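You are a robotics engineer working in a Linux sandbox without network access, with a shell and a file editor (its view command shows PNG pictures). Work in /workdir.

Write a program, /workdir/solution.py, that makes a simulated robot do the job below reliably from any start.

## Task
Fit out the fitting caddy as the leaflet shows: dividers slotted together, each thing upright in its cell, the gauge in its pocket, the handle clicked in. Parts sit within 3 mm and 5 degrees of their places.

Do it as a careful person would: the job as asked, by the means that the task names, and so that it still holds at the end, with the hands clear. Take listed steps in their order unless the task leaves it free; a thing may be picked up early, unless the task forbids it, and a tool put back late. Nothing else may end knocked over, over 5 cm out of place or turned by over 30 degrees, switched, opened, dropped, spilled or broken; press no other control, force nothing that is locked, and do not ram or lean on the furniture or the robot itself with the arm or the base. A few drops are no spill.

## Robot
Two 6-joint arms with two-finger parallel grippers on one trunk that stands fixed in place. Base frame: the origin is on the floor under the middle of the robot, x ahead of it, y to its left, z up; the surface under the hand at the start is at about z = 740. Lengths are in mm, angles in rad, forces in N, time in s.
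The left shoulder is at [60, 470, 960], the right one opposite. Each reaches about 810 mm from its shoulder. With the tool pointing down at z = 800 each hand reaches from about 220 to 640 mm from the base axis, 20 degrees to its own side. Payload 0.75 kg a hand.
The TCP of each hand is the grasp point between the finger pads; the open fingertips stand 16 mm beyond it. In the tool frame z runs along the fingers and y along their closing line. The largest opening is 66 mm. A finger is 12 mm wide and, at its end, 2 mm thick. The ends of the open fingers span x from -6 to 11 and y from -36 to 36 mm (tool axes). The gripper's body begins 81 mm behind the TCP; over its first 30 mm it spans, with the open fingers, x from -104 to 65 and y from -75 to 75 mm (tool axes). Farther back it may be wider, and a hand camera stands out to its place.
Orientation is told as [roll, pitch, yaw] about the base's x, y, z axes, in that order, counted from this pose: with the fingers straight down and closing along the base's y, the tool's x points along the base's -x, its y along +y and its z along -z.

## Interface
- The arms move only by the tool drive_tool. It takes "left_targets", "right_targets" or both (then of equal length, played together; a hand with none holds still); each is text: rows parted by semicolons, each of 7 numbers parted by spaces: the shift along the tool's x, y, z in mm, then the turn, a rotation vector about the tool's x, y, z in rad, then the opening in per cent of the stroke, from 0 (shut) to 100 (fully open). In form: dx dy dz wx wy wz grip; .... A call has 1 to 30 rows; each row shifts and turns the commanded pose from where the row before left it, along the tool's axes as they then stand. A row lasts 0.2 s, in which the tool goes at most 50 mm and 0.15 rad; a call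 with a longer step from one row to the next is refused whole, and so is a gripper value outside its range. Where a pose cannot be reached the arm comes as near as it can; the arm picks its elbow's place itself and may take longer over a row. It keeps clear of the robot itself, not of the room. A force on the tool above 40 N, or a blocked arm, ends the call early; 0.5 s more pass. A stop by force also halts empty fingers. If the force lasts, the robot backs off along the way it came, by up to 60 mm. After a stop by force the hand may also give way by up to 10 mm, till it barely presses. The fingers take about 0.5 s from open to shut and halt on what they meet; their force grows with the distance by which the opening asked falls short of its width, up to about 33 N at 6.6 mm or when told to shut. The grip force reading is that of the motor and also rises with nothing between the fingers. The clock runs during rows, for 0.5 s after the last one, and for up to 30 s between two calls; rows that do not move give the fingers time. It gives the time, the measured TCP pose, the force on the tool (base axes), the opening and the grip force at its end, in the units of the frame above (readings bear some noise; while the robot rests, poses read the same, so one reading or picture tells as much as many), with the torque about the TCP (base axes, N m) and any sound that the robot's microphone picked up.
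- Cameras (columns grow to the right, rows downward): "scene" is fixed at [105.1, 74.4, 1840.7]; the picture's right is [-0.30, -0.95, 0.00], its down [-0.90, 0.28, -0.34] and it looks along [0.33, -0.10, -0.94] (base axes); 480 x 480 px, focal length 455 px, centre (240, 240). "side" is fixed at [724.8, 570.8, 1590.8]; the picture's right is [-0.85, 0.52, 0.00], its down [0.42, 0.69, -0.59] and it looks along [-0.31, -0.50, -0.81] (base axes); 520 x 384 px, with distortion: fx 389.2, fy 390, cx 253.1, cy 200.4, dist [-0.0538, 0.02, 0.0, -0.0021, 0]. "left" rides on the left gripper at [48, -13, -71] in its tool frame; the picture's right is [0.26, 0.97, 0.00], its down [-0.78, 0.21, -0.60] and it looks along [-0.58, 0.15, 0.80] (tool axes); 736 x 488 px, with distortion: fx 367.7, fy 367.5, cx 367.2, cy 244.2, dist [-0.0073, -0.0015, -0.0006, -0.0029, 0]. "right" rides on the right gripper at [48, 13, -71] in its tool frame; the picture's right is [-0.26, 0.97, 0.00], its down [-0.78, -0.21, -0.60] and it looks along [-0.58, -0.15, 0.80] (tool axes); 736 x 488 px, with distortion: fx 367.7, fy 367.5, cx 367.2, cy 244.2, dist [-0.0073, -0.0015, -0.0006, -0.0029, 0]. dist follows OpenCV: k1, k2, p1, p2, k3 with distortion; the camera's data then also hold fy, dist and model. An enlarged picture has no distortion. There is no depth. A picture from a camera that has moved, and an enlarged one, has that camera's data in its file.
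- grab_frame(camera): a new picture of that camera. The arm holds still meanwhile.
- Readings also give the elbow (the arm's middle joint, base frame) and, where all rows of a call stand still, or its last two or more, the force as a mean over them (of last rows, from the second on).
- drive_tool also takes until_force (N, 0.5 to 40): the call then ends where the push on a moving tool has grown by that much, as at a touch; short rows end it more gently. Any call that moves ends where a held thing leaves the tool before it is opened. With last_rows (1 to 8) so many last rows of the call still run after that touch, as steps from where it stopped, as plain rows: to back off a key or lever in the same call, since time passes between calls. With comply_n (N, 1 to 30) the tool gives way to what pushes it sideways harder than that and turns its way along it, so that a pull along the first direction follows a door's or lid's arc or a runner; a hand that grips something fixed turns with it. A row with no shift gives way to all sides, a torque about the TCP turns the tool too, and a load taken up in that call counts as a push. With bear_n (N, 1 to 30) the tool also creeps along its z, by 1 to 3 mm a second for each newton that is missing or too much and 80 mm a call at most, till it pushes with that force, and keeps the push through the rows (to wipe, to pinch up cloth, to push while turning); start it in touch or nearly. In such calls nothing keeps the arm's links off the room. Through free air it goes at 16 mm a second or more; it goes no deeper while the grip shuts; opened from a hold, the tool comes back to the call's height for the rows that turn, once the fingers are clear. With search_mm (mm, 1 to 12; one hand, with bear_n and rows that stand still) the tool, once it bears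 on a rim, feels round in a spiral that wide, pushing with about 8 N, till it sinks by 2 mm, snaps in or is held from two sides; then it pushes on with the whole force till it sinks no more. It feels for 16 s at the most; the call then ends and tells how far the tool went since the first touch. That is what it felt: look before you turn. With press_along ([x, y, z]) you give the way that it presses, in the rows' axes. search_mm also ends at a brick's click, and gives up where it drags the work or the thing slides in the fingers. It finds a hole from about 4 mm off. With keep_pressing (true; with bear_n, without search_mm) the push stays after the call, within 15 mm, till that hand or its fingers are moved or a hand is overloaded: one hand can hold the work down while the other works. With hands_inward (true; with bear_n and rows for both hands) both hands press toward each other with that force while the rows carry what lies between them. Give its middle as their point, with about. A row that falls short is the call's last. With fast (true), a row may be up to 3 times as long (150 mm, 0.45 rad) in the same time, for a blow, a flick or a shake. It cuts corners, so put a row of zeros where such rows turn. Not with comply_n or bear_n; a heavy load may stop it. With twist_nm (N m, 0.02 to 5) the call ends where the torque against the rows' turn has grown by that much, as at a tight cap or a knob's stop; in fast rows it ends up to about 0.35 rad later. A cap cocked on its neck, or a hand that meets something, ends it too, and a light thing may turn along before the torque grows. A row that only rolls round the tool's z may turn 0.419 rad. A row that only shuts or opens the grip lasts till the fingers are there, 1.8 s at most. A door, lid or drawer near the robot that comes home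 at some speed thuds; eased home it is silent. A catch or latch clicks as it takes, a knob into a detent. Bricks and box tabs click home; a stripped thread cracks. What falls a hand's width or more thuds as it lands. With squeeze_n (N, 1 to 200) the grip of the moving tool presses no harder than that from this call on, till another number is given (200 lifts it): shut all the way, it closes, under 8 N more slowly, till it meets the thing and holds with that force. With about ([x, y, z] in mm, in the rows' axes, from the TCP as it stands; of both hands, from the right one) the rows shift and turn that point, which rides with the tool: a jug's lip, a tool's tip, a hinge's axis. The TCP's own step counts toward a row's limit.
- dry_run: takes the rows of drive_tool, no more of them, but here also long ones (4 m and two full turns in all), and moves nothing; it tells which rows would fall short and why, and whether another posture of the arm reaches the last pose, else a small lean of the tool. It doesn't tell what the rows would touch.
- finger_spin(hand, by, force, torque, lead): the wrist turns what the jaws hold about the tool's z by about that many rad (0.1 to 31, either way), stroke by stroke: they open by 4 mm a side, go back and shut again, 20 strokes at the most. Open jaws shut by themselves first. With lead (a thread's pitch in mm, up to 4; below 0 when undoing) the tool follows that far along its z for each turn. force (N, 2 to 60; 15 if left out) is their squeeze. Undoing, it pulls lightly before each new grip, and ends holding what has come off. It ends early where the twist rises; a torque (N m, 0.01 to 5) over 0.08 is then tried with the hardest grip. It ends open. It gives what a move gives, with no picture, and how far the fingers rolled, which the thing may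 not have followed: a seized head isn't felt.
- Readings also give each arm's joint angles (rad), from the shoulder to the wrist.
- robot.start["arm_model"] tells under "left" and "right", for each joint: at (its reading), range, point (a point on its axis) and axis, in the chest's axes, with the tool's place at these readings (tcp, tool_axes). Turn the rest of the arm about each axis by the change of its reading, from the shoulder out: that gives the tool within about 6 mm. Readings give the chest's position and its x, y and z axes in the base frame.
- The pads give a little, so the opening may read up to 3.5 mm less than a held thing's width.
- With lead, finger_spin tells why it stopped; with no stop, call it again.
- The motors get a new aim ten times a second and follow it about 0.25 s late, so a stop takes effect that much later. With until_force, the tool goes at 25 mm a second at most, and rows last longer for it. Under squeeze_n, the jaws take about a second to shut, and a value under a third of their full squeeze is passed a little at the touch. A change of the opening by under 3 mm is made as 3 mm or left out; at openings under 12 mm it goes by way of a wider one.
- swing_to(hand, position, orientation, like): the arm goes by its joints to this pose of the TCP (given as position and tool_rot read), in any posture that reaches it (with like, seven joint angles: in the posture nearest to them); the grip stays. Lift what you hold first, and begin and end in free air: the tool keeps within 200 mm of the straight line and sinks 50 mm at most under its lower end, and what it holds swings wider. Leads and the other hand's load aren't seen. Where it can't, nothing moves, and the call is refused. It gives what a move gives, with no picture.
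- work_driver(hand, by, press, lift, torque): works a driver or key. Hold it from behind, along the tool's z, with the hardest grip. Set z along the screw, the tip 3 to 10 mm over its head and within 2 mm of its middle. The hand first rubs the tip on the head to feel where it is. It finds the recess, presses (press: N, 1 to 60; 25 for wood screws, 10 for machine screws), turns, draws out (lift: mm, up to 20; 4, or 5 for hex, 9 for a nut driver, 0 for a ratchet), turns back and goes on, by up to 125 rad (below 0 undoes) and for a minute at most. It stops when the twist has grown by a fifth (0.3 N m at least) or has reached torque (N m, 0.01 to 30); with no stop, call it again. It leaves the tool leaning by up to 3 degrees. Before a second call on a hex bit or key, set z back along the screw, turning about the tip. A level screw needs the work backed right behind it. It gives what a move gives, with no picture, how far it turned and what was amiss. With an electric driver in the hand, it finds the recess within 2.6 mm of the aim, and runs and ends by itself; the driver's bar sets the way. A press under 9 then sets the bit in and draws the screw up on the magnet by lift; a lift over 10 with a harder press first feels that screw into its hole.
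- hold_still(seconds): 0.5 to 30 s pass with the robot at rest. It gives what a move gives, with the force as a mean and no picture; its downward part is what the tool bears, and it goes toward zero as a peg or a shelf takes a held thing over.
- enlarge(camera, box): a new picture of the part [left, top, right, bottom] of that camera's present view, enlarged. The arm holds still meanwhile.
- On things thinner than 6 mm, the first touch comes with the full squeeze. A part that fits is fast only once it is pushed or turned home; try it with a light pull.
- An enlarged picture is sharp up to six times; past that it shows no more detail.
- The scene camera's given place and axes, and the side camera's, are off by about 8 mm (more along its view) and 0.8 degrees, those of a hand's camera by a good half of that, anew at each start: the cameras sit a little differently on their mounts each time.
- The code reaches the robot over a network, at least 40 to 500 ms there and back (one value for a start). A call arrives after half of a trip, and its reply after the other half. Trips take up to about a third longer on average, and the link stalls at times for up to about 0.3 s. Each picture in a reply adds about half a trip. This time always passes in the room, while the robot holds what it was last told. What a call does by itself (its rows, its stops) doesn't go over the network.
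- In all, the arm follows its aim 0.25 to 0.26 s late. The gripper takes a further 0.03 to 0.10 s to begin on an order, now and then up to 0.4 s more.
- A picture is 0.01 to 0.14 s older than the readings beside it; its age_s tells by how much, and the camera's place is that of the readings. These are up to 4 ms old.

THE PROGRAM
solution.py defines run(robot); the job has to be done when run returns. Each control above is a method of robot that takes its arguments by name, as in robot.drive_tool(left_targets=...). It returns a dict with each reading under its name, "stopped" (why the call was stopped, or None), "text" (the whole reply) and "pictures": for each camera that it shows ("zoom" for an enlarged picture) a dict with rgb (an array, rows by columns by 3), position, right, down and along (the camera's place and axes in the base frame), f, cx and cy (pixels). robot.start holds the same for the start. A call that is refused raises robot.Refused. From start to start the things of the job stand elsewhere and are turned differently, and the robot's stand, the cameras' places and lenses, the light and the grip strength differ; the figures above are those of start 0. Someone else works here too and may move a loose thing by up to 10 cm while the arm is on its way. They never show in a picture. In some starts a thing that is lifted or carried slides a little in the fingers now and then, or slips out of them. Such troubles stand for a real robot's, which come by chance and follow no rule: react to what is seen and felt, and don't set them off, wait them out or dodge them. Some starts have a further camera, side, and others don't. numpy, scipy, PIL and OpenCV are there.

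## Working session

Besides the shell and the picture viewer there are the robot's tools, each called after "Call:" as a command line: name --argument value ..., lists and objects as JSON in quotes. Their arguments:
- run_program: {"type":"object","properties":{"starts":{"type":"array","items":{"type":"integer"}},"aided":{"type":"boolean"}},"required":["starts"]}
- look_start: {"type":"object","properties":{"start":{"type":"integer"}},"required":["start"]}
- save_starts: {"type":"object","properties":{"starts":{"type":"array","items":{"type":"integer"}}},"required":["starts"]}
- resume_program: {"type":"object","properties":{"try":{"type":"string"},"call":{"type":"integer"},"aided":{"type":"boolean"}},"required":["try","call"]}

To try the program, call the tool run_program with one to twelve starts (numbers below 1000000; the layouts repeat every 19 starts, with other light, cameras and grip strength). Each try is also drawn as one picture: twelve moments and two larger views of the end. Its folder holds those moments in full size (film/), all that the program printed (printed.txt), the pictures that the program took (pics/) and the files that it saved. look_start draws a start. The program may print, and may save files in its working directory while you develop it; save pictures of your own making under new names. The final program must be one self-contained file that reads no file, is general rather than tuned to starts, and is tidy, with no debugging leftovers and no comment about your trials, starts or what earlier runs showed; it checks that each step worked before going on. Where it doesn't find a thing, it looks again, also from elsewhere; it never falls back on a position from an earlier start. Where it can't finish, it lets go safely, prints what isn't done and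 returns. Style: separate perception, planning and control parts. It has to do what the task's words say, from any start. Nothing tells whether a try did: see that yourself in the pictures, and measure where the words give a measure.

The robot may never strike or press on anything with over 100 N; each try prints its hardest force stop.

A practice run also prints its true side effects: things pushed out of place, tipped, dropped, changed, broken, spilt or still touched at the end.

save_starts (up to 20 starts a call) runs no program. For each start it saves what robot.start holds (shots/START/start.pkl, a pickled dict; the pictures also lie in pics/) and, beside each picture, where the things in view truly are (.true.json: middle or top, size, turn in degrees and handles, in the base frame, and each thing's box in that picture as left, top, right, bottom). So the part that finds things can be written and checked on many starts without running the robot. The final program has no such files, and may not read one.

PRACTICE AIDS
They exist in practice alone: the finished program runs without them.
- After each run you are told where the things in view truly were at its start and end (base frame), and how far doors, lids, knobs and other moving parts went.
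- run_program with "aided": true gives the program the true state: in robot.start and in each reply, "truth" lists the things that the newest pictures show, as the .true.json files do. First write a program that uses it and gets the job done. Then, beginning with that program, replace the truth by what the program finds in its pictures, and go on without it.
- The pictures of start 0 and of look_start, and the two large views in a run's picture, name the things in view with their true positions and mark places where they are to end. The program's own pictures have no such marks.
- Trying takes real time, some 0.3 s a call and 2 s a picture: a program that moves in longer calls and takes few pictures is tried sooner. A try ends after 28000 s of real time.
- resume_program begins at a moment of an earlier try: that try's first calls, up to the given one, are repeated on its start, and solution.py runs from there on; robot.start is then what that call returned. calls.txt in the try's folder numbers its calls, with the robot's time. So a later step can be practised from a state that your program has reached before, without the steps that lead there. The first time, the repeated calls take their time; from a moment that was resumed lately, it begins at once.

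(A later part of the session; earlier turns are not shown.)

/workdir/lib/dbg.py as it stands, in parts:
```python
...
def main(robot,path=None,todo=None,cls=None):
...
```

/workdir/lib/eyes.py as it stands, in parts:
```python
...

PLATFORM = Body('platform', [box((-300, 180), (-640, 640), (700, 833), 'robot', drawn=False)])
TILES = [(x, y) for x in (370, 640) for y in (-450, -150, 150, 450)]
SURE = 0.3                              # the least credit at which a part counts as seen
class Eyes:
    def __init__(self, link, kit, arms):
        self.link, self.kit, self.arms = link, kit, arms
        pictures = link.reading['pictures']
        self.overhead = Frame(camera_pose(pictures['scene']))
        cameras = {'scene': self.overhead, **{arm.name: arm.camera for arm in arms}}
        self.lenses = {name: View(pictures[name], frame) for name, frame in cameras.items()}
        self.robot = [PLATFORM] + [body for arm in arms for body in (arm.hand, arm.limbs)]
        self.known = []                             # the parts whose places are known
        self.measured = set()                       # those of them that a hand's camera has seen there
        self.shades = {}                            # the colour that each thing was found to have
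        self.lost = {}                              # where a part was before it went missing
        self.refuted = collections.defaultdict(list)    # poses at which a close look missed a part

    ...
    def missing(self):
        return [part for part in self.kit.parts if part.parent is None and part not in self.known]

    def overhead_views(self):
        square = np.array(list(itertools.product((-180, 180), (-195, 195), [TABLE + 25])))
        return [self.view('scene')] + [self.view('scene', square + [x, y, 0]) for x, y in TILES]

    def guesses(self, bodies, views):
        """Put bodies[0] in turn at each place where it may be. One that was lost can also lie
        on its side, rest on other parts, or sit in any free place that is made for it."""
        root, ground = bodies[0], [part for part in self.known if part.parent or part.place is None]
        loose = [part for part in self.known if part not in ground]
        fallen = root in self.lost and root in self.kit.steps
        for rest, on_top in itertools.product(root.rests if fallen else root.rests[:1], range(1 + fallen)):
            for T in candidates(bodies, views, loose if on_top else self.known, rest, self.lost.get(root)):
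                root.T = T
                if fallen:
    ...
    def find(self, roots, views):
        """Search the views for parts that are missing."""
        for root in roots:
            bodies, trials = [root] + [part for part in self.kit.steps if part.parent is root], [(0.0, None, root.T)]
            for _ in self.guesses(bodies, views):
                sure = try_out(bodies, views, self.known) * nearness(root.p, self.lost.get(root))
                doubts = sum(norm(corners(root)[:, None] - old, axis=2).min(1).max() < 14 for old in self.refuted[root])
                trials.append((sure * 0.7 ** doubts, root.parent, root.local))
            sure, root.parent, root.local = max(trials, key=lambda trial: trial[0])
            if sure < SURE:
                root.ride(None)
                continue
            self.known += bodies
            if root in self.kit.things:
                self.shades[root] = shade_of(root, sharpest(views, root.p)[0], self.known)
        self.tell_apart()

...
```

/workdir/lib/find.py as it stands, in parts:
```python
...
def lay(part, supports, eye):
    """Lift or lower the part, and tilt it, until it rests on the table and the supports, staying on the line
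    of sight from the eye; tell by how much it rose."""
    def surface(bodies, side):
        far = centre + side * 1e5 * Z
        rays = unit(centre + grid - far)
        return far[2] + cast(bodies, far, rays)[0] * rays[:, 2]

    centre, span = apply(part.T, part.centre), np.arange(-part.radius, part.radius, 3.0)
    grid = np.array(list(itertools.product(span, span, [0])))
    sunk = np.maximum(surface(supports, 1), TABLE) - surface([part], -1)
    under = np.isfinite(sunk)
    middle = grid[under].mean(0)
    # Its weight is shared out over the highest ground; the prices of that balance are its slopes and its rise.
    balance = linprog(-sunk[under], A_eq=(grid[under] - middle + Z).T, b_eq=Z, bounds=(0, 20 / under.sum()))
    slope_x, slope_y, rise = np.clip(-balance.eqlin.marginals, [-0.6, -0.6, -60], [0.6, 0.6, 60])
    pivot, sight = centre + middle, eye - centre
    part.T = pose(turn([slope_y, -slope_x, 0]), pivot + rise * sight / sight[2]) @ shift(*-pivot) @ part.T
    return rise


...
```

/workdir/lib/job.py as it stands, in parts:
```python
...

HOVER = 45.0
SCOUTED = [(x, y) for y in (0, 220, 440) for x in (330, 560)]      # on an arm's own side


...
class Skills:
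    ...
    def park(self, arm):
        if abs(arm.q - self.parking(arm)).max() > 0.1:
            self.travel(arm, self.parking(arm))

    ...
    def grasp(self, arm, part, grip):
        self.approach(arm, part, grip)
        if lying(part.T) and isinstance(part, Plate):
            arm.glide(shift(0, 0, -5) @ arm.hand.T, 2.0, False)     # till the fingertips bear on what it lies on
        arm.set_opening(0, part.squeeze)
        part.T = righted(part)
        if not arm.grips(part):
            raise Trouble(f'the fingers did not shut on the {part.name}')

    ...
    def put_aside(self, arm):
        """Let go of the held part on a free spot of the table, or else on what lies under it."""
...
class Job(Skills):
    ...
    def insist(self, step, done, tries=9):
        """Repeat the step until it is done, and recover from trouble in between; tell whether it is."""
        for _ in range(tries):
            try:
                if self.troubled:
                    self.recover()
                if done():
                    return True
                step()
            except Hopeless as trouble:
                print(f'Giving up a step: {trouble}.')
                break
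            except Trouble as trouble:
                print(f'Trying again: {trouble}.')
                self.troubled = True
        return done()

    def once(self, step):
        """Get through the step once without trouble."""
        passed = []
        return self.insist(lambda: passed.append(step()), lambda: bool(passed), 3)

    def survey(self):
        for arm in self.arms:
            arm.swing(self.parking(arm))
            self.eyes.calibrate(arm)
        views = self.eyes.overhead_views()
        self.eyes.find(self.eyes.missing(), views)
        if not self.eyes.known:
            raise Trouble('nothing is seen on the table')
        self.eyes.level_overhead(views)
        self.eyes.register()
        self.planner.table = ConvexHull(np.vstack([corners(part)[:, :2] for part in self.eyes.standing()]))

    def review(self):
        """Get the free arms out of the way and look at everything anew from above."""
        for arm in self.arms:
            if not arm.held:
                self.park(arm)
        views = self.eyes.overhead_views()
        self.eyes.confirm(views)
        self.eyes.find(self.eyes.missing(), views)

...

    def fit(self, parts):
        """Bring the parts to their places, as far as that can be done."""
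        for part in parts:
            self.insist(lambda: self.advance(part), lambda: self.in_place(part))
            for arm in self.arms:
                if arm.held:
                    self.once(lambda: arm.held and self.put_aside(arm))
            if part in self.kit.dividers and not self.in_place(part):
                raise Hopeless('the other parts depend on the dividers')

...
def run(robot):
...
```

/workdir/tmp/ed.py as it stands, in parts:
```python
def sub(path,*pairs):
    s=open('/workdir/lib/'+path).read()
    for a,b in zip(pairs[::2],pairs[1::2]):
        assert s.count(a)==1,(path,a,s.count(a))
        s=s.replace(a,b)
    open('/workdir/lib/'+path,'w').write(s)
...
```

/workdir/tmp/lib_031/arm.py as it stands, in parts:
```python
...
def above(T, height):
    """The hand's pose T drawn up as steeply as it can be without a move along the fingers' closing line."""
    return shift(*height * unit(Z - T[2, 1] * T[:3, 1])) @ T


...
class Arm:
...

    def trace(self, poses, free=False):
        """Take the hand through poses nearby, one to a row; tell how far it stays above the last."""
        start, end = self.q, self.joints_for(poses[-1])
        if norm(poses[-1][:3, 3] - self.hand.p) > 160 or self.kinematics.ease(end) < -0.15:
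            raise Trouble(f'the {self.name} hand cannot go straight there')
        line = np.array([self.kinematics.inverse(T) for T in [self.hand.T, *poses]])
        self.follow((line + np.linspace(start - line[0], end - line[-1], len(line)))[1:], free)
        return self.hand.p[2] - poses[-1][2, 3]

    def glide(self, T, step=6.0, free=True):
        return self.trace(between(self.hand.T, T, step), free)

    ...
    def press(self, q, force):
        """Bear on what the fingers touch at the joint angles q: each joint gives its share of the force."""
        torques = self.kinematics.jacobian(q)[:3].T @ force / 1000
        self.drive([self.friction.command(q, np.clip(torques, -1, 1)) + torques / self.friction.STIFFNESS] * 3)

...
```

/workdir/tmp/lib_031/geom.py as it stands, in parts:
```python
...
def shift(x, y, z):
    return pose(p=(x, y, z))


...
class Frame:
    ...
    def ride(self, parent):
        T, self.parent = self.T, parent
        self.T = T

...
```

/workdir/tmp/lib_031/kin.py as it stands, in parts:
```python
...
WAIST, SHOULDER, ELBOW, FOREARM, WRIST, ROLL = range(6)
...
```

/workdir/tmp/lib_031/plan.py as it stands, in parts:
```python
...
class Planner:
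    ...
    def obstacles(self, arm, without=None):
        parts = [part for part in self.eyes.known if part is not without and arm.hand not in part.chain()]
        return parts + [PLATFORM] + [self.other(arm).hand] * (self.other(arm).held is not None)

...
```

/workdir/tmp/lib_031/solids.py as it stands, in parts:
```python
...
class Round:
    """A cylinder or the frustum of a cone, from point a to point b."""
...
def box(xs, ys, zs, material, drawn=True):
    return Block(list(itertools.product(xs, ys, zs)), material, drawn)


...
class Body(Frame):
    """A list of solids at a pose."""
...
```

```bash
cd /workdir; export OMP_NUM_THREADS=1; cp -r lib tmp/lib_032; cd tmp; python - <<'E'
from ed import *
sub('find.py',"""    middle = grid[under].mean(0)
""","""    if under.sum() < 3:
        return 0.0
    middle = grid[under].mean(0)
""","""    slope_x, slope_y, rise = np.clip""","""    if not balance.success:
        return 0.0
    slope_x, slope_y, rise = np.clip""")
sub('eyes.py',"            if sure < SURE:\n                root.ride(None)","            if sure < SURE + 0.04 * min(len(self.refuted[root]), 4):\n                root.ride(None)",
'''        """Search the views for parts that are missing."""''','''        """Search the views for parts that are missing; each false find makes it harder to convince."""''')
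sub('job.py',"""            arm.glide(shift(0, 0, -5) @ arm.hand.T, 2.0, False)     # till the fingertips bear on what it lies on
""","""            arm.glide(shift(0, 0, -5) @ arm.hand.T, 2.0, False)     # till the fingertips touch what it lies on
            arm.press(arm.q, -2 * Z)
""","""        views = self.eyes.overhead_views()
        self.eyes.find(self.eyes.missing(), views)
        if not""","""        views = self.overhead_views()
        self.eyes.find(self.eyes.missing(), views)
        if not""","""        \"\"\"Get the free arms out of the way and look at everything anew from above.\"\"\"
        for arm in self.arms:
            if not arm.held:
                self.park(arm)
        views = self.eyes.overhead_views()
""","""        \"\"\"Look at everything anew from above.\"\"\"
        views = self.overhead_views()
""","""    def survey(self):
""","""    def overhead_views(self):
        \"\"\"Pictures of the whole table, taken while the free arms are parked and turned away from it.\"\"\"
        free = [arm for arm in self.arms if not arm.held]
        for arm in free:
            self.park(arm)
            arm.turn_waist(TURNED_AWAY * arm.side)
        views = self.eyes.overhead_views()
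        for arm in free:
            arm.turn_waist(-TURNED_AWAY * arm.side)
        return views

    def survey(self):
""","""HOVER = 45.0
""","""HOVER = 45.0
TURNED_AWAY = 1.1                                                   # so far turned, a parked arm hides nothing
""")
sub('arm.py',"""    def trace(self, poses, free=False):""","""    def turn_waist(self, angle):
        shares = (1 - np.cos(np.linspace(0, np.pi, 14))) / 2
        self.run([self.q + np.outer(shares, self.kinematics.sense * angle * np.eye(6)[WAIST])])

    def trace(self, poses, free=False):""")
sub('eyes.py',"""PLATFORM = Body('platform', [box((-300, 180), (-640, 640), (700, 833), 'robot', drawn=False)])
""","","""        self.robot = [PLATFORM] + [body""","""        self.platform = Body('platform', [box((-300, 180), (-640, 640), (700, 833), 'robot', drawn=False)] + [
            Round(arm.kinematics.shoulder - 130 * Z, arm.kinematics.shoulder + 50 * Z, 75, 75, 'robot', drawn=False) for arm in arms])
        self.robot = [self.platform] + [body""")
sub('plan.py',"parts + [PLATFORM] +","parts + [self.eyes.platform] +")
E
grep -n PLATFORM ../lib/*.py *.py; cat ../lib/solids.py | sed -n 1,154p; cat mock.py
```

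```text
solution_029.py:1214:PLATFORM = Body('platform', [box((-300, 180), (-640, 640), (700, 833), 'robot', drawn=False)])
solution_029.py:1226:        self.robot = [PLATFORM] + [body for arm in arms for body in (arm.hand, arm.limbs)]
solution_029.py:1435:        return [part for part in self.eyes.known if part is not without and arm.hand not in part.chain()] + [PLATFORM]
solution_031.py:1311:PLATFORM = Body('platform', [box((-300, 180), (-640, 640), (700, 833), 'robot', drawn=False)])
solution_031.py:1323:        self.robot = [PLATFORM] + [body for arm in arms for body in (arm.hand, arm.limbs)]
solution_031.py:1570:        return parts + [PLATFORM] + [self.other(arm).hand] * (self.other(arm).held is not None)
from geom import *

# ======================================================================================
# Solids: what parts are made of, for casting rays and for drawing their edges.
# ======================================================================================


class Block:
    """The convex hull of some points."""

    def __init__(self, points, material, drawn=True):
        self.points, self.material = np.array(points, float), material
        self.planes = np.unique(ConvexHull(self.points).equations.round(7), axis=0)
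        on = (abs(self.points @ self.planes[:, :3].T + self.planes[:, 3]) < 1e-4).astype(int)
        self.edges = self.points[np.argwhere(np.triu(on @ on.T >= 2, 1) & drawn)]
        self.centre = (self.points.min(0) + self.points.max(0)) / 2
        self.radius = norm(self.points - self.centre, axis=1).max()

    def hit(self, eye, rays):
        slope = rays @ self.planes[:, :3].T
        slope[abs(slope) < 1e-12] = 1e-12
        t = -(self.planes[:, :3] @ eye + self.planes[:, 3]) / slope
        entry = np.where(slope < 0, t, -np.inf)
        near, far = entry.max(1), np.where(slope > 0, t, np.inf).min(1)
        depth = np.where((0 < near) & (near < far), near, np.inf)
        return depth, self.planes[entry.argmax(1), :3]

    def segments(self, eye):
        return self.edges

    def distance(self, points):
        return (points @ self.planes[:, :3].T + self.planes[:, 3]).max(1)


class Round:
    """A cylinder or the frustum of a cone, from point a to point b."""

    def __init__(self, a, b, radius_a, radius_b, material, rims=(0, 1), drawn=True):
        self.a, self.b = np.array(a, float), np.array(b, float)
        self.radii, self.material = (radius_a, radius_b), material
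        self.length, self.axis = norm(self.b - self.a), unit(self.b - self.a)
        self.taper = (radius_b - radius_a) / self.length
        self.centre, self.radius = (self.a + self.b) / 2, np.hypot(self.length / 2, max(self.radii))
        self.rims, self.drawn = rims if drawn else (), drawn

    def hit(self, eye, rays):
        eye = eye - self.a
        h0, dh = eye @ self.axis, rays @ self.axis
        dh[abs(dh) < 1e-12] = 1e-12
        p0, dp = eye - h0 * self.axis, rays - dh[:, None] * self.axis
        r0, dr = self.radii[0] + self.taper * h0, self.taper * dh
        a, b, c = (dp * dp).sum(1) - dr * dr + 1e-12, dp @ p0 - r0 * dr, p0 @ p0 - r0 * r0
        square = b * b - a * c
        t = (-b - np.sqrt(np.maximum(square, 0))) / a
        depth = np.where((square > 0) & (t > 0) & (abs(h0 + t * dh - self.length / 2) < self.length / 2), t, np.inf)
        normal = unit(unit(p0 + t[:, None] * dp) - self.taper * self.axis)
        if not 0 <= h0 <= self.length:
            end = int(h0 > 0)
            t = (end * self.length - h0) / dh
            on_cap = (t > 0) & (norm(p0 + t[:, None] * dp, axis=1) < self.radii[end])
            depth[on_cap], normal[on_cap] = t[on_cap], self.axis * (2 * end - 1)
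        return depth, normal

    def segments(self, eye):
        """Short tangents of the rims, and the two lines of the outline as seen from the eye."""
        height = (eye - self.a) @ self.axis
        aside = eye - self.a - height * self.axis
        u = unit(aside)
        v = np.cross(self.axis, u)
        found = [np.zeros((0, 2, 3))]
        for end in self.rims:
            r = self.radii[end]
            count = int(np.clip(2.5 * r, 12, 44))
            angle = (np.arange(count)[:, None] + 0.5) * 2 * np.pi / count
            middle = (self.a, self.b)[end] + r * (np.cos(angle) * u + np.sin(angle) * v)
            half = r * np.pi / count * (np.cos(angle) * v - np.sin(angle) * u)
            found.append(np.stack([middle - half, middle + half], 1))
        cosine = (self.radii[0] + self.taper * height) / max(norm(aside), 1e-9)
        if self.drawn and abs(cosine) < 1:
            for sine in (np.sqrt(1 - cosine ** 2), -np.sqrt(1 - cosine ** 2)):
                out = cosine * u + sine * v
                found.append([[self.a + self.radii[0] * out, self.b + self.radii[1] * out]])
        return np.concatenate(found)

    def distance(self, points):
        height = (points - self.a) @ self.axis
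        radial = norm(points - self.a - height[:, None] * self.axis, axis=1)
        radial -= self.radii[0] + self.taper * np.clip(height, 0, self.length)
        axial = abs(height - self.length / 2) - self.length / 2
        return np.where((radial > 0) & (axial > 0), np.hypot(radial, axial), np.maximum(radial, axial))


def box(xs, ys, zs, material, drawn=True):
    return Block(list(itertools.product(xs, ys, zs)), material, drawn)


def prism(outline, axis, span, material):
    """A convex outline drawn out along the axis with the given index."""
    return Block([np.insert(np.array(p, float), axis, s) for p in outline for s in span], material)


def lathe(profile, material, x=0.0, y=0.0):
    """An upright solid of revolution from a list of (radius, height)."""
    return [Round((x, y, h0), (x, y, h1), r0, r1, material, rims=(0, 1) if i == 0 else (1,))
            for i, ((r0, h0), (r1, h1)) in enumerate(zip(profile, profile[1:]))]


def disc(radius, height, material, x=0.0, y=0.0):
    """A round mark on a level face."""
    return Round((x, y, height - 0.05), (x, y, height), radius, radius, material, rims=(1,))


class Body(Frame):
    """A list of solids at a pose."""

    def __init__(self, name, solids, T=np.eye(4), parent=None):
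        super().__init__(T, parent)
        self.name = name
        self.set_solids(solids)

    def set_solids(self, solids):
        self.solids = solids
        self.centres = np.array([s.centre for s in solids])
        self.radii = np.array([s.radius for s in solids])
        self.centre = (self.centres.min(0) + self.centres.max(0)) / 2
        self.radius = (norm(self.centres - self.centre, axis=1) + self.radii).max()

    def distance(self, points):
        """Signed distances of points (base frame) from the body; a lower bound beyond corners."""
        local = apply(inv(self.T), points)
        return np.min([s.distance(local) for s in self.solids], axis=0)


def cast(bodies, eye, rays):
    """For unit rays from the eye: depth, normal, material and body index of the first hit."""
    count = len(rays)
    depth, normal = np.full(count, np.inf), np.tile(Z, (count, 1))
    material, owner = np.full(count, 'table', object), np.full(count, -1)
    for index, body in enumerate(bodies):
        R, origin = body.T[:3, :3], apply(inv(body.T), eye)
        local, to_centre = rays @ R, body.centre - origin
        near = np.flatnonzero(to_centre @ to_centre - np.maximum(local @ to_centre, 0) ** 2 < body.radius ** 2)
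        if not len(near):
            continue
        offsets = body.centres - origin
        passing = (offsets ** 2).sum(1) - (local[near] @ offsets.T) ** 2 < body.radii ** 2
        for k in np.flatnonzero(passing.any(0)):
            rows = near[passing[:, k]]
            t, n = body.solids[k].hit(origin, local[rows])
            closer = t < depth[rows]
            rows = rows[closer]
            depth[rows], normal[rows] = t[closer], n[closer] @ R.T
            material[rows], owner[rows] = body.solids[k].material, index
    return depth, normal, material, owner
"""planning check with an ideal robot and no pictures"""
import sys,os,pickle,io,contextlib;sys.path[:0]=['/workdir/lib','/workdir/tmp']
from dbg import *
from tr import truth
FOUND={}
for f in __import__('glob').glob('/workdir/tmp/found*.pkl'): FOUND.update(pickle.load(open(f,'rb')))
class Robot(rec.Replay):
    def __init__(s,n): s.start=pickle.load(open(f'/workdir/shots/{n}/start.pkl','rb'));s.n=0
class Mock(Dev):
    def __init__(s,n):
        super().__init__(Robot(n));s.nn=n;s.log=[];J=s
        def put(a,q):
            T=a.kinematics.forward(q);r=J.link.reading;r[a.name+'_position']=T[:3,3];r[a.name+'_tool_rot']=Rotation.from_matrix(T[:3,:3]@DOWN).as_euler('xyz');r[a.name+'_finger_gap']=J.part.breadth(inv(J.part.T)@T) if a.opening<1 else a.opening;a.aim=T;a.aim_known=True;a.refresh()
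        for a in s.arms:
            a.swing=lambda q,a=a:put(a,q);a.follow=lambda p,f,a=a:(put(a,p[-1]),J.log.append((a.name,len(p),min(a.kinematics.ease(q) for q in p))));a.drive=lambda c,f=0,a=a:put(a,a.q);a.press=lambda q,f:setattr(J.link,'clicked',True)
    def survey(s):
        F=FOUND[s.nn+19];T=truth(s.nn);P=np.array([t['centre'][:2] for t in T]);K=s.kit
        mine=np.array([F[b.name][:2,3] for b in K.dividers+[K.gauge]+K.things[:9]]);tr=np.array([P[norm(P-m,axis=1).argmin()] for m in mine-np.median([m-P[norm(P-m,axis=1).argmin()] for m in mine[6:]],0)])
        A=np.linalg.lstsq(np.c_[mine,np.ones(15)],tr,rcond=None)[0]
        for b in K.parts:
            if b.parent is None: M=F[b.name].copy();M[:2,3]=np.r_[M[:2,3],1]@A;b.T=M
        s.eyes.known=list(K.parts);s.planner.table=ConvexHull(np.vstack([corners(p)[:,:2] for p in s.eyes.standing()]))
        for a in s.arms: a.swing(s.parking(a))
    def see(s,arm,part,observer=None,loose=1):
        s.eyes.measured.add(part)
        if loose==2 and arm.held and observer is None: s.out.append('NOVIEW')
    def click_in(s):
        a,g=s.planner.astride(s.kit.handle);s.out.append('P%s%.0f'%(a.name[0],np.degrees(np.arccos(-g[2,2]))));super().click_in()
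    def save(s): pass
    def grasp(s,arm,part,grip): s.arm,s.part=arm,part;super().grasp(arm,part,grip)
    def take(s,arm,part,grip):
        way=s.way;s.out.append('%s%s%.0f/%.0f%s'%(arm.name[0],'' if s.direct else '>',np.degrees(np.arccos(-way.grip[2,2]))*np.sign(way.grip[0,2]+1e-6),way.cost,'s'*int(abs(apply(grip,PADS)[2]-part.grip_height)<.1 and part.grip_depths[0]>0)));super().take(arm,part,grip)
    def slide_rack(s,d): s.out.append('RACK%d'%d);super().slide_rack(d)
    def advance(s,p):
      try: super().advance(p)
      except Trouble:
        s.out.append('[%s]'%sys.exception());p.ride(s.kit.caddy);p.local=p.place
        for a in s.arms: a.held=None;a.opening=66;a.swing(s.parking(a))
if __name__=='__main__':
  for n in eval(sys.argv[1]):
    J=Mock(n);J.out=[];J.survey();t=time.time();J.eyes.glance=lambda:True;J.eyes.inspect=lambda w:(J.out.append('I%d'%len(w)),[])[1];J.inspect=lambda:Job.inspect(J)
    with contextlib.redirect_stdout(io.StringIO()): J.assemble()
    print(n,' '.join(J.out),'rows',sum(l[1] for l in J.log),'ease %.2f'%min(l[2] for l in J.log),'%.0fs'%(time.time()-t),flush=True)
```

```bash
cd /workdir; export OMP_NUM_THREADS=1; cd tmp; python - <<'E'
from ed import *
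sub('job.py',"""            except Trouble as trouble:
                print(f'Trying again""","""            except (Trouble, np.linalg.LinAlgError) as trouble:
                print(f'Trying again""",
"""            for arm in self.arms:
                if arm.held:
                    self.once(lambda: arm.held and self.put_aside(arm))
            if part in self.kit.dividers""","""            self.empty_hands()
            if part in self.kit.dividers""",
"""    def fit(self, parts):
""","""    def empty_hands(self):
        for arm in self.arms:
            if arm.held:
                self.once(lambda: arm.held and self.put_aside(arm))

    def fit(self, parts):
""",
"""    except Hopeless as trouble:
        print(f'Stopping: {trouble}.')
    job.once(job.withdraw)
""","""    except Exception as trouble:
        print(f'Stopping: {trouble}.')
    job.empty_hands()
    job.once(job.withdraw)
""")
E
cd ..; ls runs/032_start0/state* runs/032_start7/state* | tr '\n' ' '; cat build.py; grep -n 'saved at\|REVIEW' runs/032_start0/printed.txt runs/032_start7/printed.txt | head -30; time python tmp/mock.py "[0,3]"
```

```text
runs/032_start0/state_137.pkl runs/032_start0/state_15.pkl runs/032_start0/state_166.pkl runs/032_start0/state_176.pkl runs/032_start0/state_187.pkl runs/032_start0/state_197.pkl runs/032_start0/state_207.pkl runs/032_start0/state_217.pkl runs/032_start0/state_219.pkl runs/032_start0/state_40.pkl runs/032_start0/state_51.pkl runs/032_start0/state_67.pkl runs/032_start0/state_98.pkl runs/032_start7/state_117.pkl runs/032_start7/state_141.pkl runs/032_start7/state_15.pkl runs/032_start7/state_165.pkl runs/032_start7/state_188.pkl runs/032_start7/state_210.pkl runs/032_start7/state_235.pkl runs/032_start7/state_258.pkl runs/032_start7/state_269.pkl runs/032_start7/state_286.pkl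 runs/032_start7/state_300.pkl runs/032_start7/state_321.pkl runs/032_start7/state_348.pkl runs/032_start7/state_362.pkl runs/032_start7/state_382.pkl runs/032_start7/state_396.pkl runs/032_start7/state_419.pkl runs/032_start7/state_422.pkl runs/032_start7/state_53.pkl runs/032_start7/state_89.pkl """Concatenate the library into a self-contained solution.py; with --dev [body of run] the logging is added."""
import re,sys
dev='--dev' in sys.argv
out=['"""Fits out the fitting caddy: dividers, things, gauge and handle, guided by the cameras."""\n']
for name in 'geom solids parts fit find kin arm eyes plan job'.split():
    s=open(f'/workdir/lib/{name}.py').read()
    s=re.sub(r'^from \w+ import \*\n','',s)
    if not dev: s=s.replace('        self.fit = fit\n','').replace('self.fit = fit.refine()','fit.refine()')
    out.append(s.rstrip('\n')+'\n\n')
if dev:
    out.append(open('/workdir/lib/rec.py').read())
    d=open('/workdir/lib/dev.py').read();out.append(d[d.index('np.set_printoptions'):d.index('def shape_step')])
    s=open('/workdir/lib/dbg.py').read().replace('from job import *\n','').replace('from dev import draw,mont,time\n','').replace('import rec,','import ')
    out.append(re.sub(r'\brec\.(?=[A-Z]|pack)','',s))
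    out.append('def run(robot):\n    main(robot)\n')
open('/workdir/solution.py','w').write(''.join(out).rstrip('\n')+'\n')
runs/032_start0/printed.txt:1:  saved at call 15
runs/032_start0/printed.txt:8:REVIEW c30
runs/032_start0/printed.txt:10:  saved at call 40
runs/032_start0/printed.txt:14:  saved at call 51
runs/032_start0/printed.txt:18:  saved at call 67
runs/032_start0/printed.txt:26:  saved at call 98
runs/032_start0/printed.txt:36:  saved at call 137
runs/032_start0/printed.txt:42:REVIEW c155
runs/032_start0/printed.txt:44:  saved at call 166
runs/032_start0/printed.txt:48:  saved at call 176
runs/032_start0/printed.txt:51:REVIEW c178
runs/032_start0/printed.txt:52:  saved at call 187
runs/032_start0/printed.txt:55:REVIEW c188
runs/032_start0/printed.txt:56:  saved at call 197
runs/032_start0/printed.txt:59:REVIEW c198
runs/032_start0/printed.txt:60:  saved at call 207
runs/032_start0/printed.txt:63:REVIEW c208
runs/032_start0/printed.txt:64:  saved at call 217
runs/032_start0/printed.txt:66:  saved at call 219
runs/032_start7/printed.txt:1:  saved at call 15
runs/032_start7/printed.txt:13:  saved at call 53
runs/032_start7/printed.txt:23:  saved at call 89
runs/032_start7/printed.txt:29:REVIEW c106
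runs/032_start7/printed.txt:31:  saved at call 117
runs/032_start7/printed.txt:37:REVIEW c129
runs/032_start7/printed.txt:38:  saved at call 141
runs/032_start7/printed.txt:44:REVIEW c153
runs/032_start7/printed.txt:45:  saved at call 165
runs/032_start7/printed.txt:51:REVIEW c177
runs/032_start7/printed.txt:52:  saved at call 188
0 l0/1 l12/2 l0/1 l12/2 l21/4 r28/3 r21/1 r12/1 r0/1 r21/1 r12/1 r0/0 r0/1 r12/3s r0/2 r0/1 r12/1 I2 l0/1 l26/1 Pr0 I2 rows 2657 ease 0.14 17s
3 l0/1 l0/1 l0/1 l0/1 l12/2 r>0/4 l0/1 r>21/5 l12/1 r41/5 l28/2 r>12/4 l0/1 r41/5 r28/2 r21/2 r>0/6 l12/3s r35/4 r21/3 r12/1 I2 l0/1 l36/3 Pl0 I2 rows 3379 ease 0.14 35s
real	0m52.640s
user	0m52.566s
sys	0m0.052s
```

```bash
cd /workdir; cat > solution.py <<'E'
import sys;sys.path.insert(0,'/workdir/lib')
from dbg import *
def run(robot):
    n=int(os.getcwd().split('start')[-1].split('_')[0])
    path={0:'032_start0/state_176.pkl',7:'032_start7/state_117.pkl'}[n]
    main(robot,path,lambda J:J.fit([J.kit.dividers[2]]))
E
```

```text
(no output)
```

Call:
resume_program --try "032_start7" --call 117

```text
start 7: the program ran to its end; ended at 368 s after 77 calls; force stops 0; side effects: none; picture: runs/033_start7/film.png
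truly, at the start (base frame, mm): fitting caddy middle [415.0, 133.0, 758.0], turned -93.0 degrees; long divider middle [493.0, 432.0, 760.0], turned -107.0 degrees; long divider middle [614.0, 396.0, 760.0], turned -107.0 degrees; short divider middle [453.0, 445.0, 760.0], turned -107.0 degrees; short divider middle [533.0, 420.0, 760.0], turned -107.0 degrees; short divider middle [573.0, 408.0, 760.0], turned -107.0 degrees; hem gauge middle [413.0, 457.0, 762.0], turned -107.0 degrees; thread reel middle [250.0, -406.0, 767.0], turned -100.0 degrees; thread reel middle [453.0, -91.0, 767.0], turned -160.0 degrees; thread reel middle [318.0, -169.0, 767.0], turned -144.0 degrees; thread reel middle [400.0, -430.0, 767.0], turned 69.0 degrees; thread reel middle [273.0, -96.0, 767.0], turned -98.0 degrees; thread reel middle [597.0, -346.0, 767.0], turned -172.0 degrees; needle case middle [525.0, -217.0, 768.0], turned -35.0 degrees; button pot middle [513.0, -80.0, 764.0], turned -8.0 degrees; pincushion middle [406.0, -317.0, 765.0], turned -111.0 degrees
truly, at the end (base frame, mm): fitting caddy middle [414.0, 133.0, 758.0], turned -93.0 degrees; long divider middle [393.0, 134.0, 760.0], turned 87.0 degrees; long divider middle [445.0, 131.0, 760.0], turned 87.0 degrees; short divider middle [422.0, 185.0, 760.0], turned -4.0 degrees; short divider middle [535.0, 420.0, 760.0], turned -107.0 degrees; short divider middle [576.0, 408.0, 760.0], turned -107.0 degrees; hem gauge middle [414.0, 456.0, 762.0], turned -107.0 degrees; thread reel middle [250.0, -406.0, 767.0], turned -100.0 degrees; thread reel middle [453.0, -91.0, 767.0], turned -160.0 degrees; thread reel middle [318.0, -169.0, 767.0], turned -144.0 degrees; thread reel middle [400.0, -430.0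, 767.0], turned 69.0 degrees; thread reel middle [273.0, -96.0, 767.0], turned -98.0 degrees; thread reel middle [597.0, -346.0, 767.0], turned -172.0 degrees; needle case middle [525.0, -217.0, 768.0], turned -35.0 degrees; button pot middle [513.0, -80.0, 764.0], turned -8.0 degrees; pincushion middle [406.0, -317.0, 765.0], turned -111.0 degrees
 -0.2  -0.1  -0. ]
  #6 c159 appro90 sup 0.65/0.75 all 0.68/0.67 [-0.3  0.1  0.7 -0.  -0.1  0. ]
  saved at call 164
  #7 c168 slot_218 sup 0.72/0.51 all 0.63/0.62 gap 3.0 sl [ 0.3  0.  -1.9 -0.4  0.1 -0.3] [ 0.4  2.  76.2  0.4 -3.4  0.1]
  #8 c173 slot_230 sup 0.75/0.57 all 0.61/0.63 gap 3.0 sl [ 0.4  0.  -1.7 -0.2  0.1 -0.1] [ 1.2 -1.  37.4 -0.3 -3.3 -0.3]
  #9 c177 slot_230 sup 0.75/0.56 all 0.61/0.62 gap 3.0 sl [ 0.5  0.1 -1.8 -0.1  0.  -0.2] [ 1.1 -0.1 37.7 -0.2 -3.2 -0.1]
  #10 c180 slot_236 sup 0.68/0.57 all 0.59/0.62 gap 3.0 sl [ 0.5  0.1 -1.9 -0.   0.1 -0.2] [ 1.9  0.8 29.4 -0.1 -3.8  0.4]
  #11 c183 slot_236 sup 0.74/0.46 all 0.58/0.59 gap 3.0 sl [ 0.4  0.1 -1.7  0.   0.1 -0.1] [-0.6  0.6 18.8  0.  -0.9  0.1]
  #12 c187 slot_240 sup 0.67/0.46 all 0.48/0.56 gap 3.0 sl [ 0.4  0.1 -1.8 -0.1  0.2 -0. ] [-0.6  0.6 -0.2  0.3 -0.  -0.1]
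  #13 c191 slot_243 sup 0.45/0.48 all 0.57/0.56 [-0.4  0.3 -0.1 -0.3  0.  -0.1]
  saved at call 191
  saved at call 194
{'enlarge': (8, 7), 'drive_tool': (52, 153), 'grab_frame': (17, 16)}
UNDONE ['short divider 2', 'short divider 3', 'black reel', 'blue reel', 'grey reel', 'white reel', 'red reel', 'purple reel', 'needle case', 'button pot', 'pincushion', 'yellow pot', 'chalk box', 'pin pot', 'gauge', 'handle'] calls 194 t 368 real 185 cpu 9
```

Call:
resume_program --try "032_start0" --call 176

```text
start 0: the program ran to its end; ended at 413 s after 43 calls; force stops 0; side effects: none; picture: runs/034_start0/film.png
truly, at the start (base frame, mm): fitting caddy middle [378.0, -10.0, 758.0], turned -90.0 degrees; long divider middle [398.0, 337.0, 760.0], turned -93.0 degrees; long divider middle [523.0, 330.0, 760.0], turned -93.0 degrees; short divider middle [356.0, 340.0, 760.0], turned -93.0 degrees; short divider middle [440.0, 335.0, 760.0], turned -93.0 degrees; short divider middle [482.0, 332.0, 760.0], turned -93.0 degrees; hem gauge middle [314.0, 342.0, 762.0], turned -93.0 degrees; thread reel middle [357.0, -408.0, 767.0], turned -155.0 degrees; thread reel middle [566.0, -157.0, 767.0], turned -180.0 degrees; thread reel middle [590.0, -393.0, 767.0], turned -130.0 degrees; thread reel middle [293.0, -206.0, 767.0], turned -24.0 degrees; thread reel middle [597.0, -239.0, 767.0], turned -169.0 degrees; thread reel middle [587.0, -326.0, 767.0], turned -128.0 degrees; needle case middle [431.0, -409.0, 768.0], turned -86.0 degrees; button pot middle [450.0, -325.0, 764.0], turned -141.0 degrees; pincushion middle [344.0, -333.0, 765.0], turned 90.0 degrees
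truly, at the end (base frame, mm): fitting caddy middle [378.0, -10.0, 758.0], turned -90.0 degrees; long divider middle [358.0, -10.0, 760.0], turned -90.0 degrees; long divider middle [410.0, -10.0, 760.0], turned -90.0 degrees; short divider middle [383.0, 42.0, 760.0], turned 0.0 degrees; short divider middle [439.0, 335.0, 760.0], turned -93.0 degrees; short divider middle [481.0, 333.0, 760.0], turned -93.0 degrees; hem gauge middle [313.0, 342.0, 762.0], turned -93.0 degrees; thread reel middle [357.0, -408.0, 767.0], turned -155.0 degrees; thread reel middle [566.0, -157.0, 767.0], turned -180.0 degrees; thread reel middle [590.0, -393.0, 767.0], turned -130.0 degrees; thread reel middle [293.0, -206.0, 767.0], turned -24.0 degrees; thread reel middle [597.0, -239.0, 767.0], turned -169.0 degrees; thread reel middle [587.0, -326.0, 767.0], turned -128.0 degrees; needle case middle [431.0, -409.0, 768.0], turned -86.0 degrees; button pot middle [450.0, -325.0, 764.0], turned -141.0 degrees; pincushion middle [344.0, -333.0, 765.0], turned 90.0 degrees
  0. 935.] yaw -90 pads [48. -0. 20.] z [-0.21  0.   -0.98] 0s
  #1 c184 appro79 sup 0.49/0.63 all 0.57/0.62 [-11.8   0.2 -47.2   0.8   1.    0.6]
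  #2 c189 appro90 sup 0.52/0.62 all 0.58/0.63 [ 0.1 -0.6 -0.6  0.1  0.2  0.2]
  saved at call 195
  #3 c199 slot_218 sup 0.65/0.56 all 0.62/0.61 gap 3.2 sl [ 0.   0.1 -1.2 -0.3 -0.3 -0.1] [ 1.2 -2.1 73.6  0.3 -3.7  0.5]
  #4 c202 slot_230 sup 0.65/0.63 all 0.55/0.61 gap 3.2 sl [-0.   0.1 -1.  -0.3 -0.3  0.1] [ 1.4 -0.4 37.2 -0.1 -3.2 -0.2]
  #5 c205 slot_236 sup 0.66/0.66 all 0.58/0.61 gap 3.2 sl [-0.1  0.1 -1.2 -0.2 -0.2  0.1] [ 1.9 -0.3 28.8 -0.1 -3.6 -0.2]
  #6 c208 slot_236 sup 0.72/0.68 all 0.57/0.61 gap 3.2 sl [ 0.   0.  -0.9 -0.1 -0.2 -0. ] [-0.7 -0.1 19.7 -0.  -0.9 -0.1]
  #7 c212 slot_240 sup 0.64/0.65 all 0.52/0.59 gap 3.2 sl [ 0.   0.  -0.9  0.2 -0.4  0. ] [-0.3  0.2  0.8 -0.2 -0.6  0.2]
  #8 c216 slot_243 sup 0.41/0.62 all 0.58/0.58 [-0.2  0.  -0.1  0.3 -0.2  0.2]
  saved at call 216
  saved at call 219
{'drive_tool': (27, 92), 'grab_frame': (10, 9), 'enlarge': (6, 5)}
UNDONE ['short divider 2', 'short divider 3', 'black reel', 'blue reel', 'grey reel', 'white reel', 'red reel', 'purple reel', 'needle case', 'button pot', 'pincushion', 'yellow pot', 'chalk box', 'pin pot', 'gauge', 'handle'] calls 219 t 413 real 112 cpu 6
```

```bash
cd /workdir; export OMP_NUM_THREADS=1; python build.py --dev; python -c "import solution"; cp solution.py tmp/solution_035.py; rm -rf tmp/lib_035; cp -r lib tmp/lib_035; df -h /workdir | tail -1
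```

```text
/dev/vda        252G   19G   63G  23% /
```

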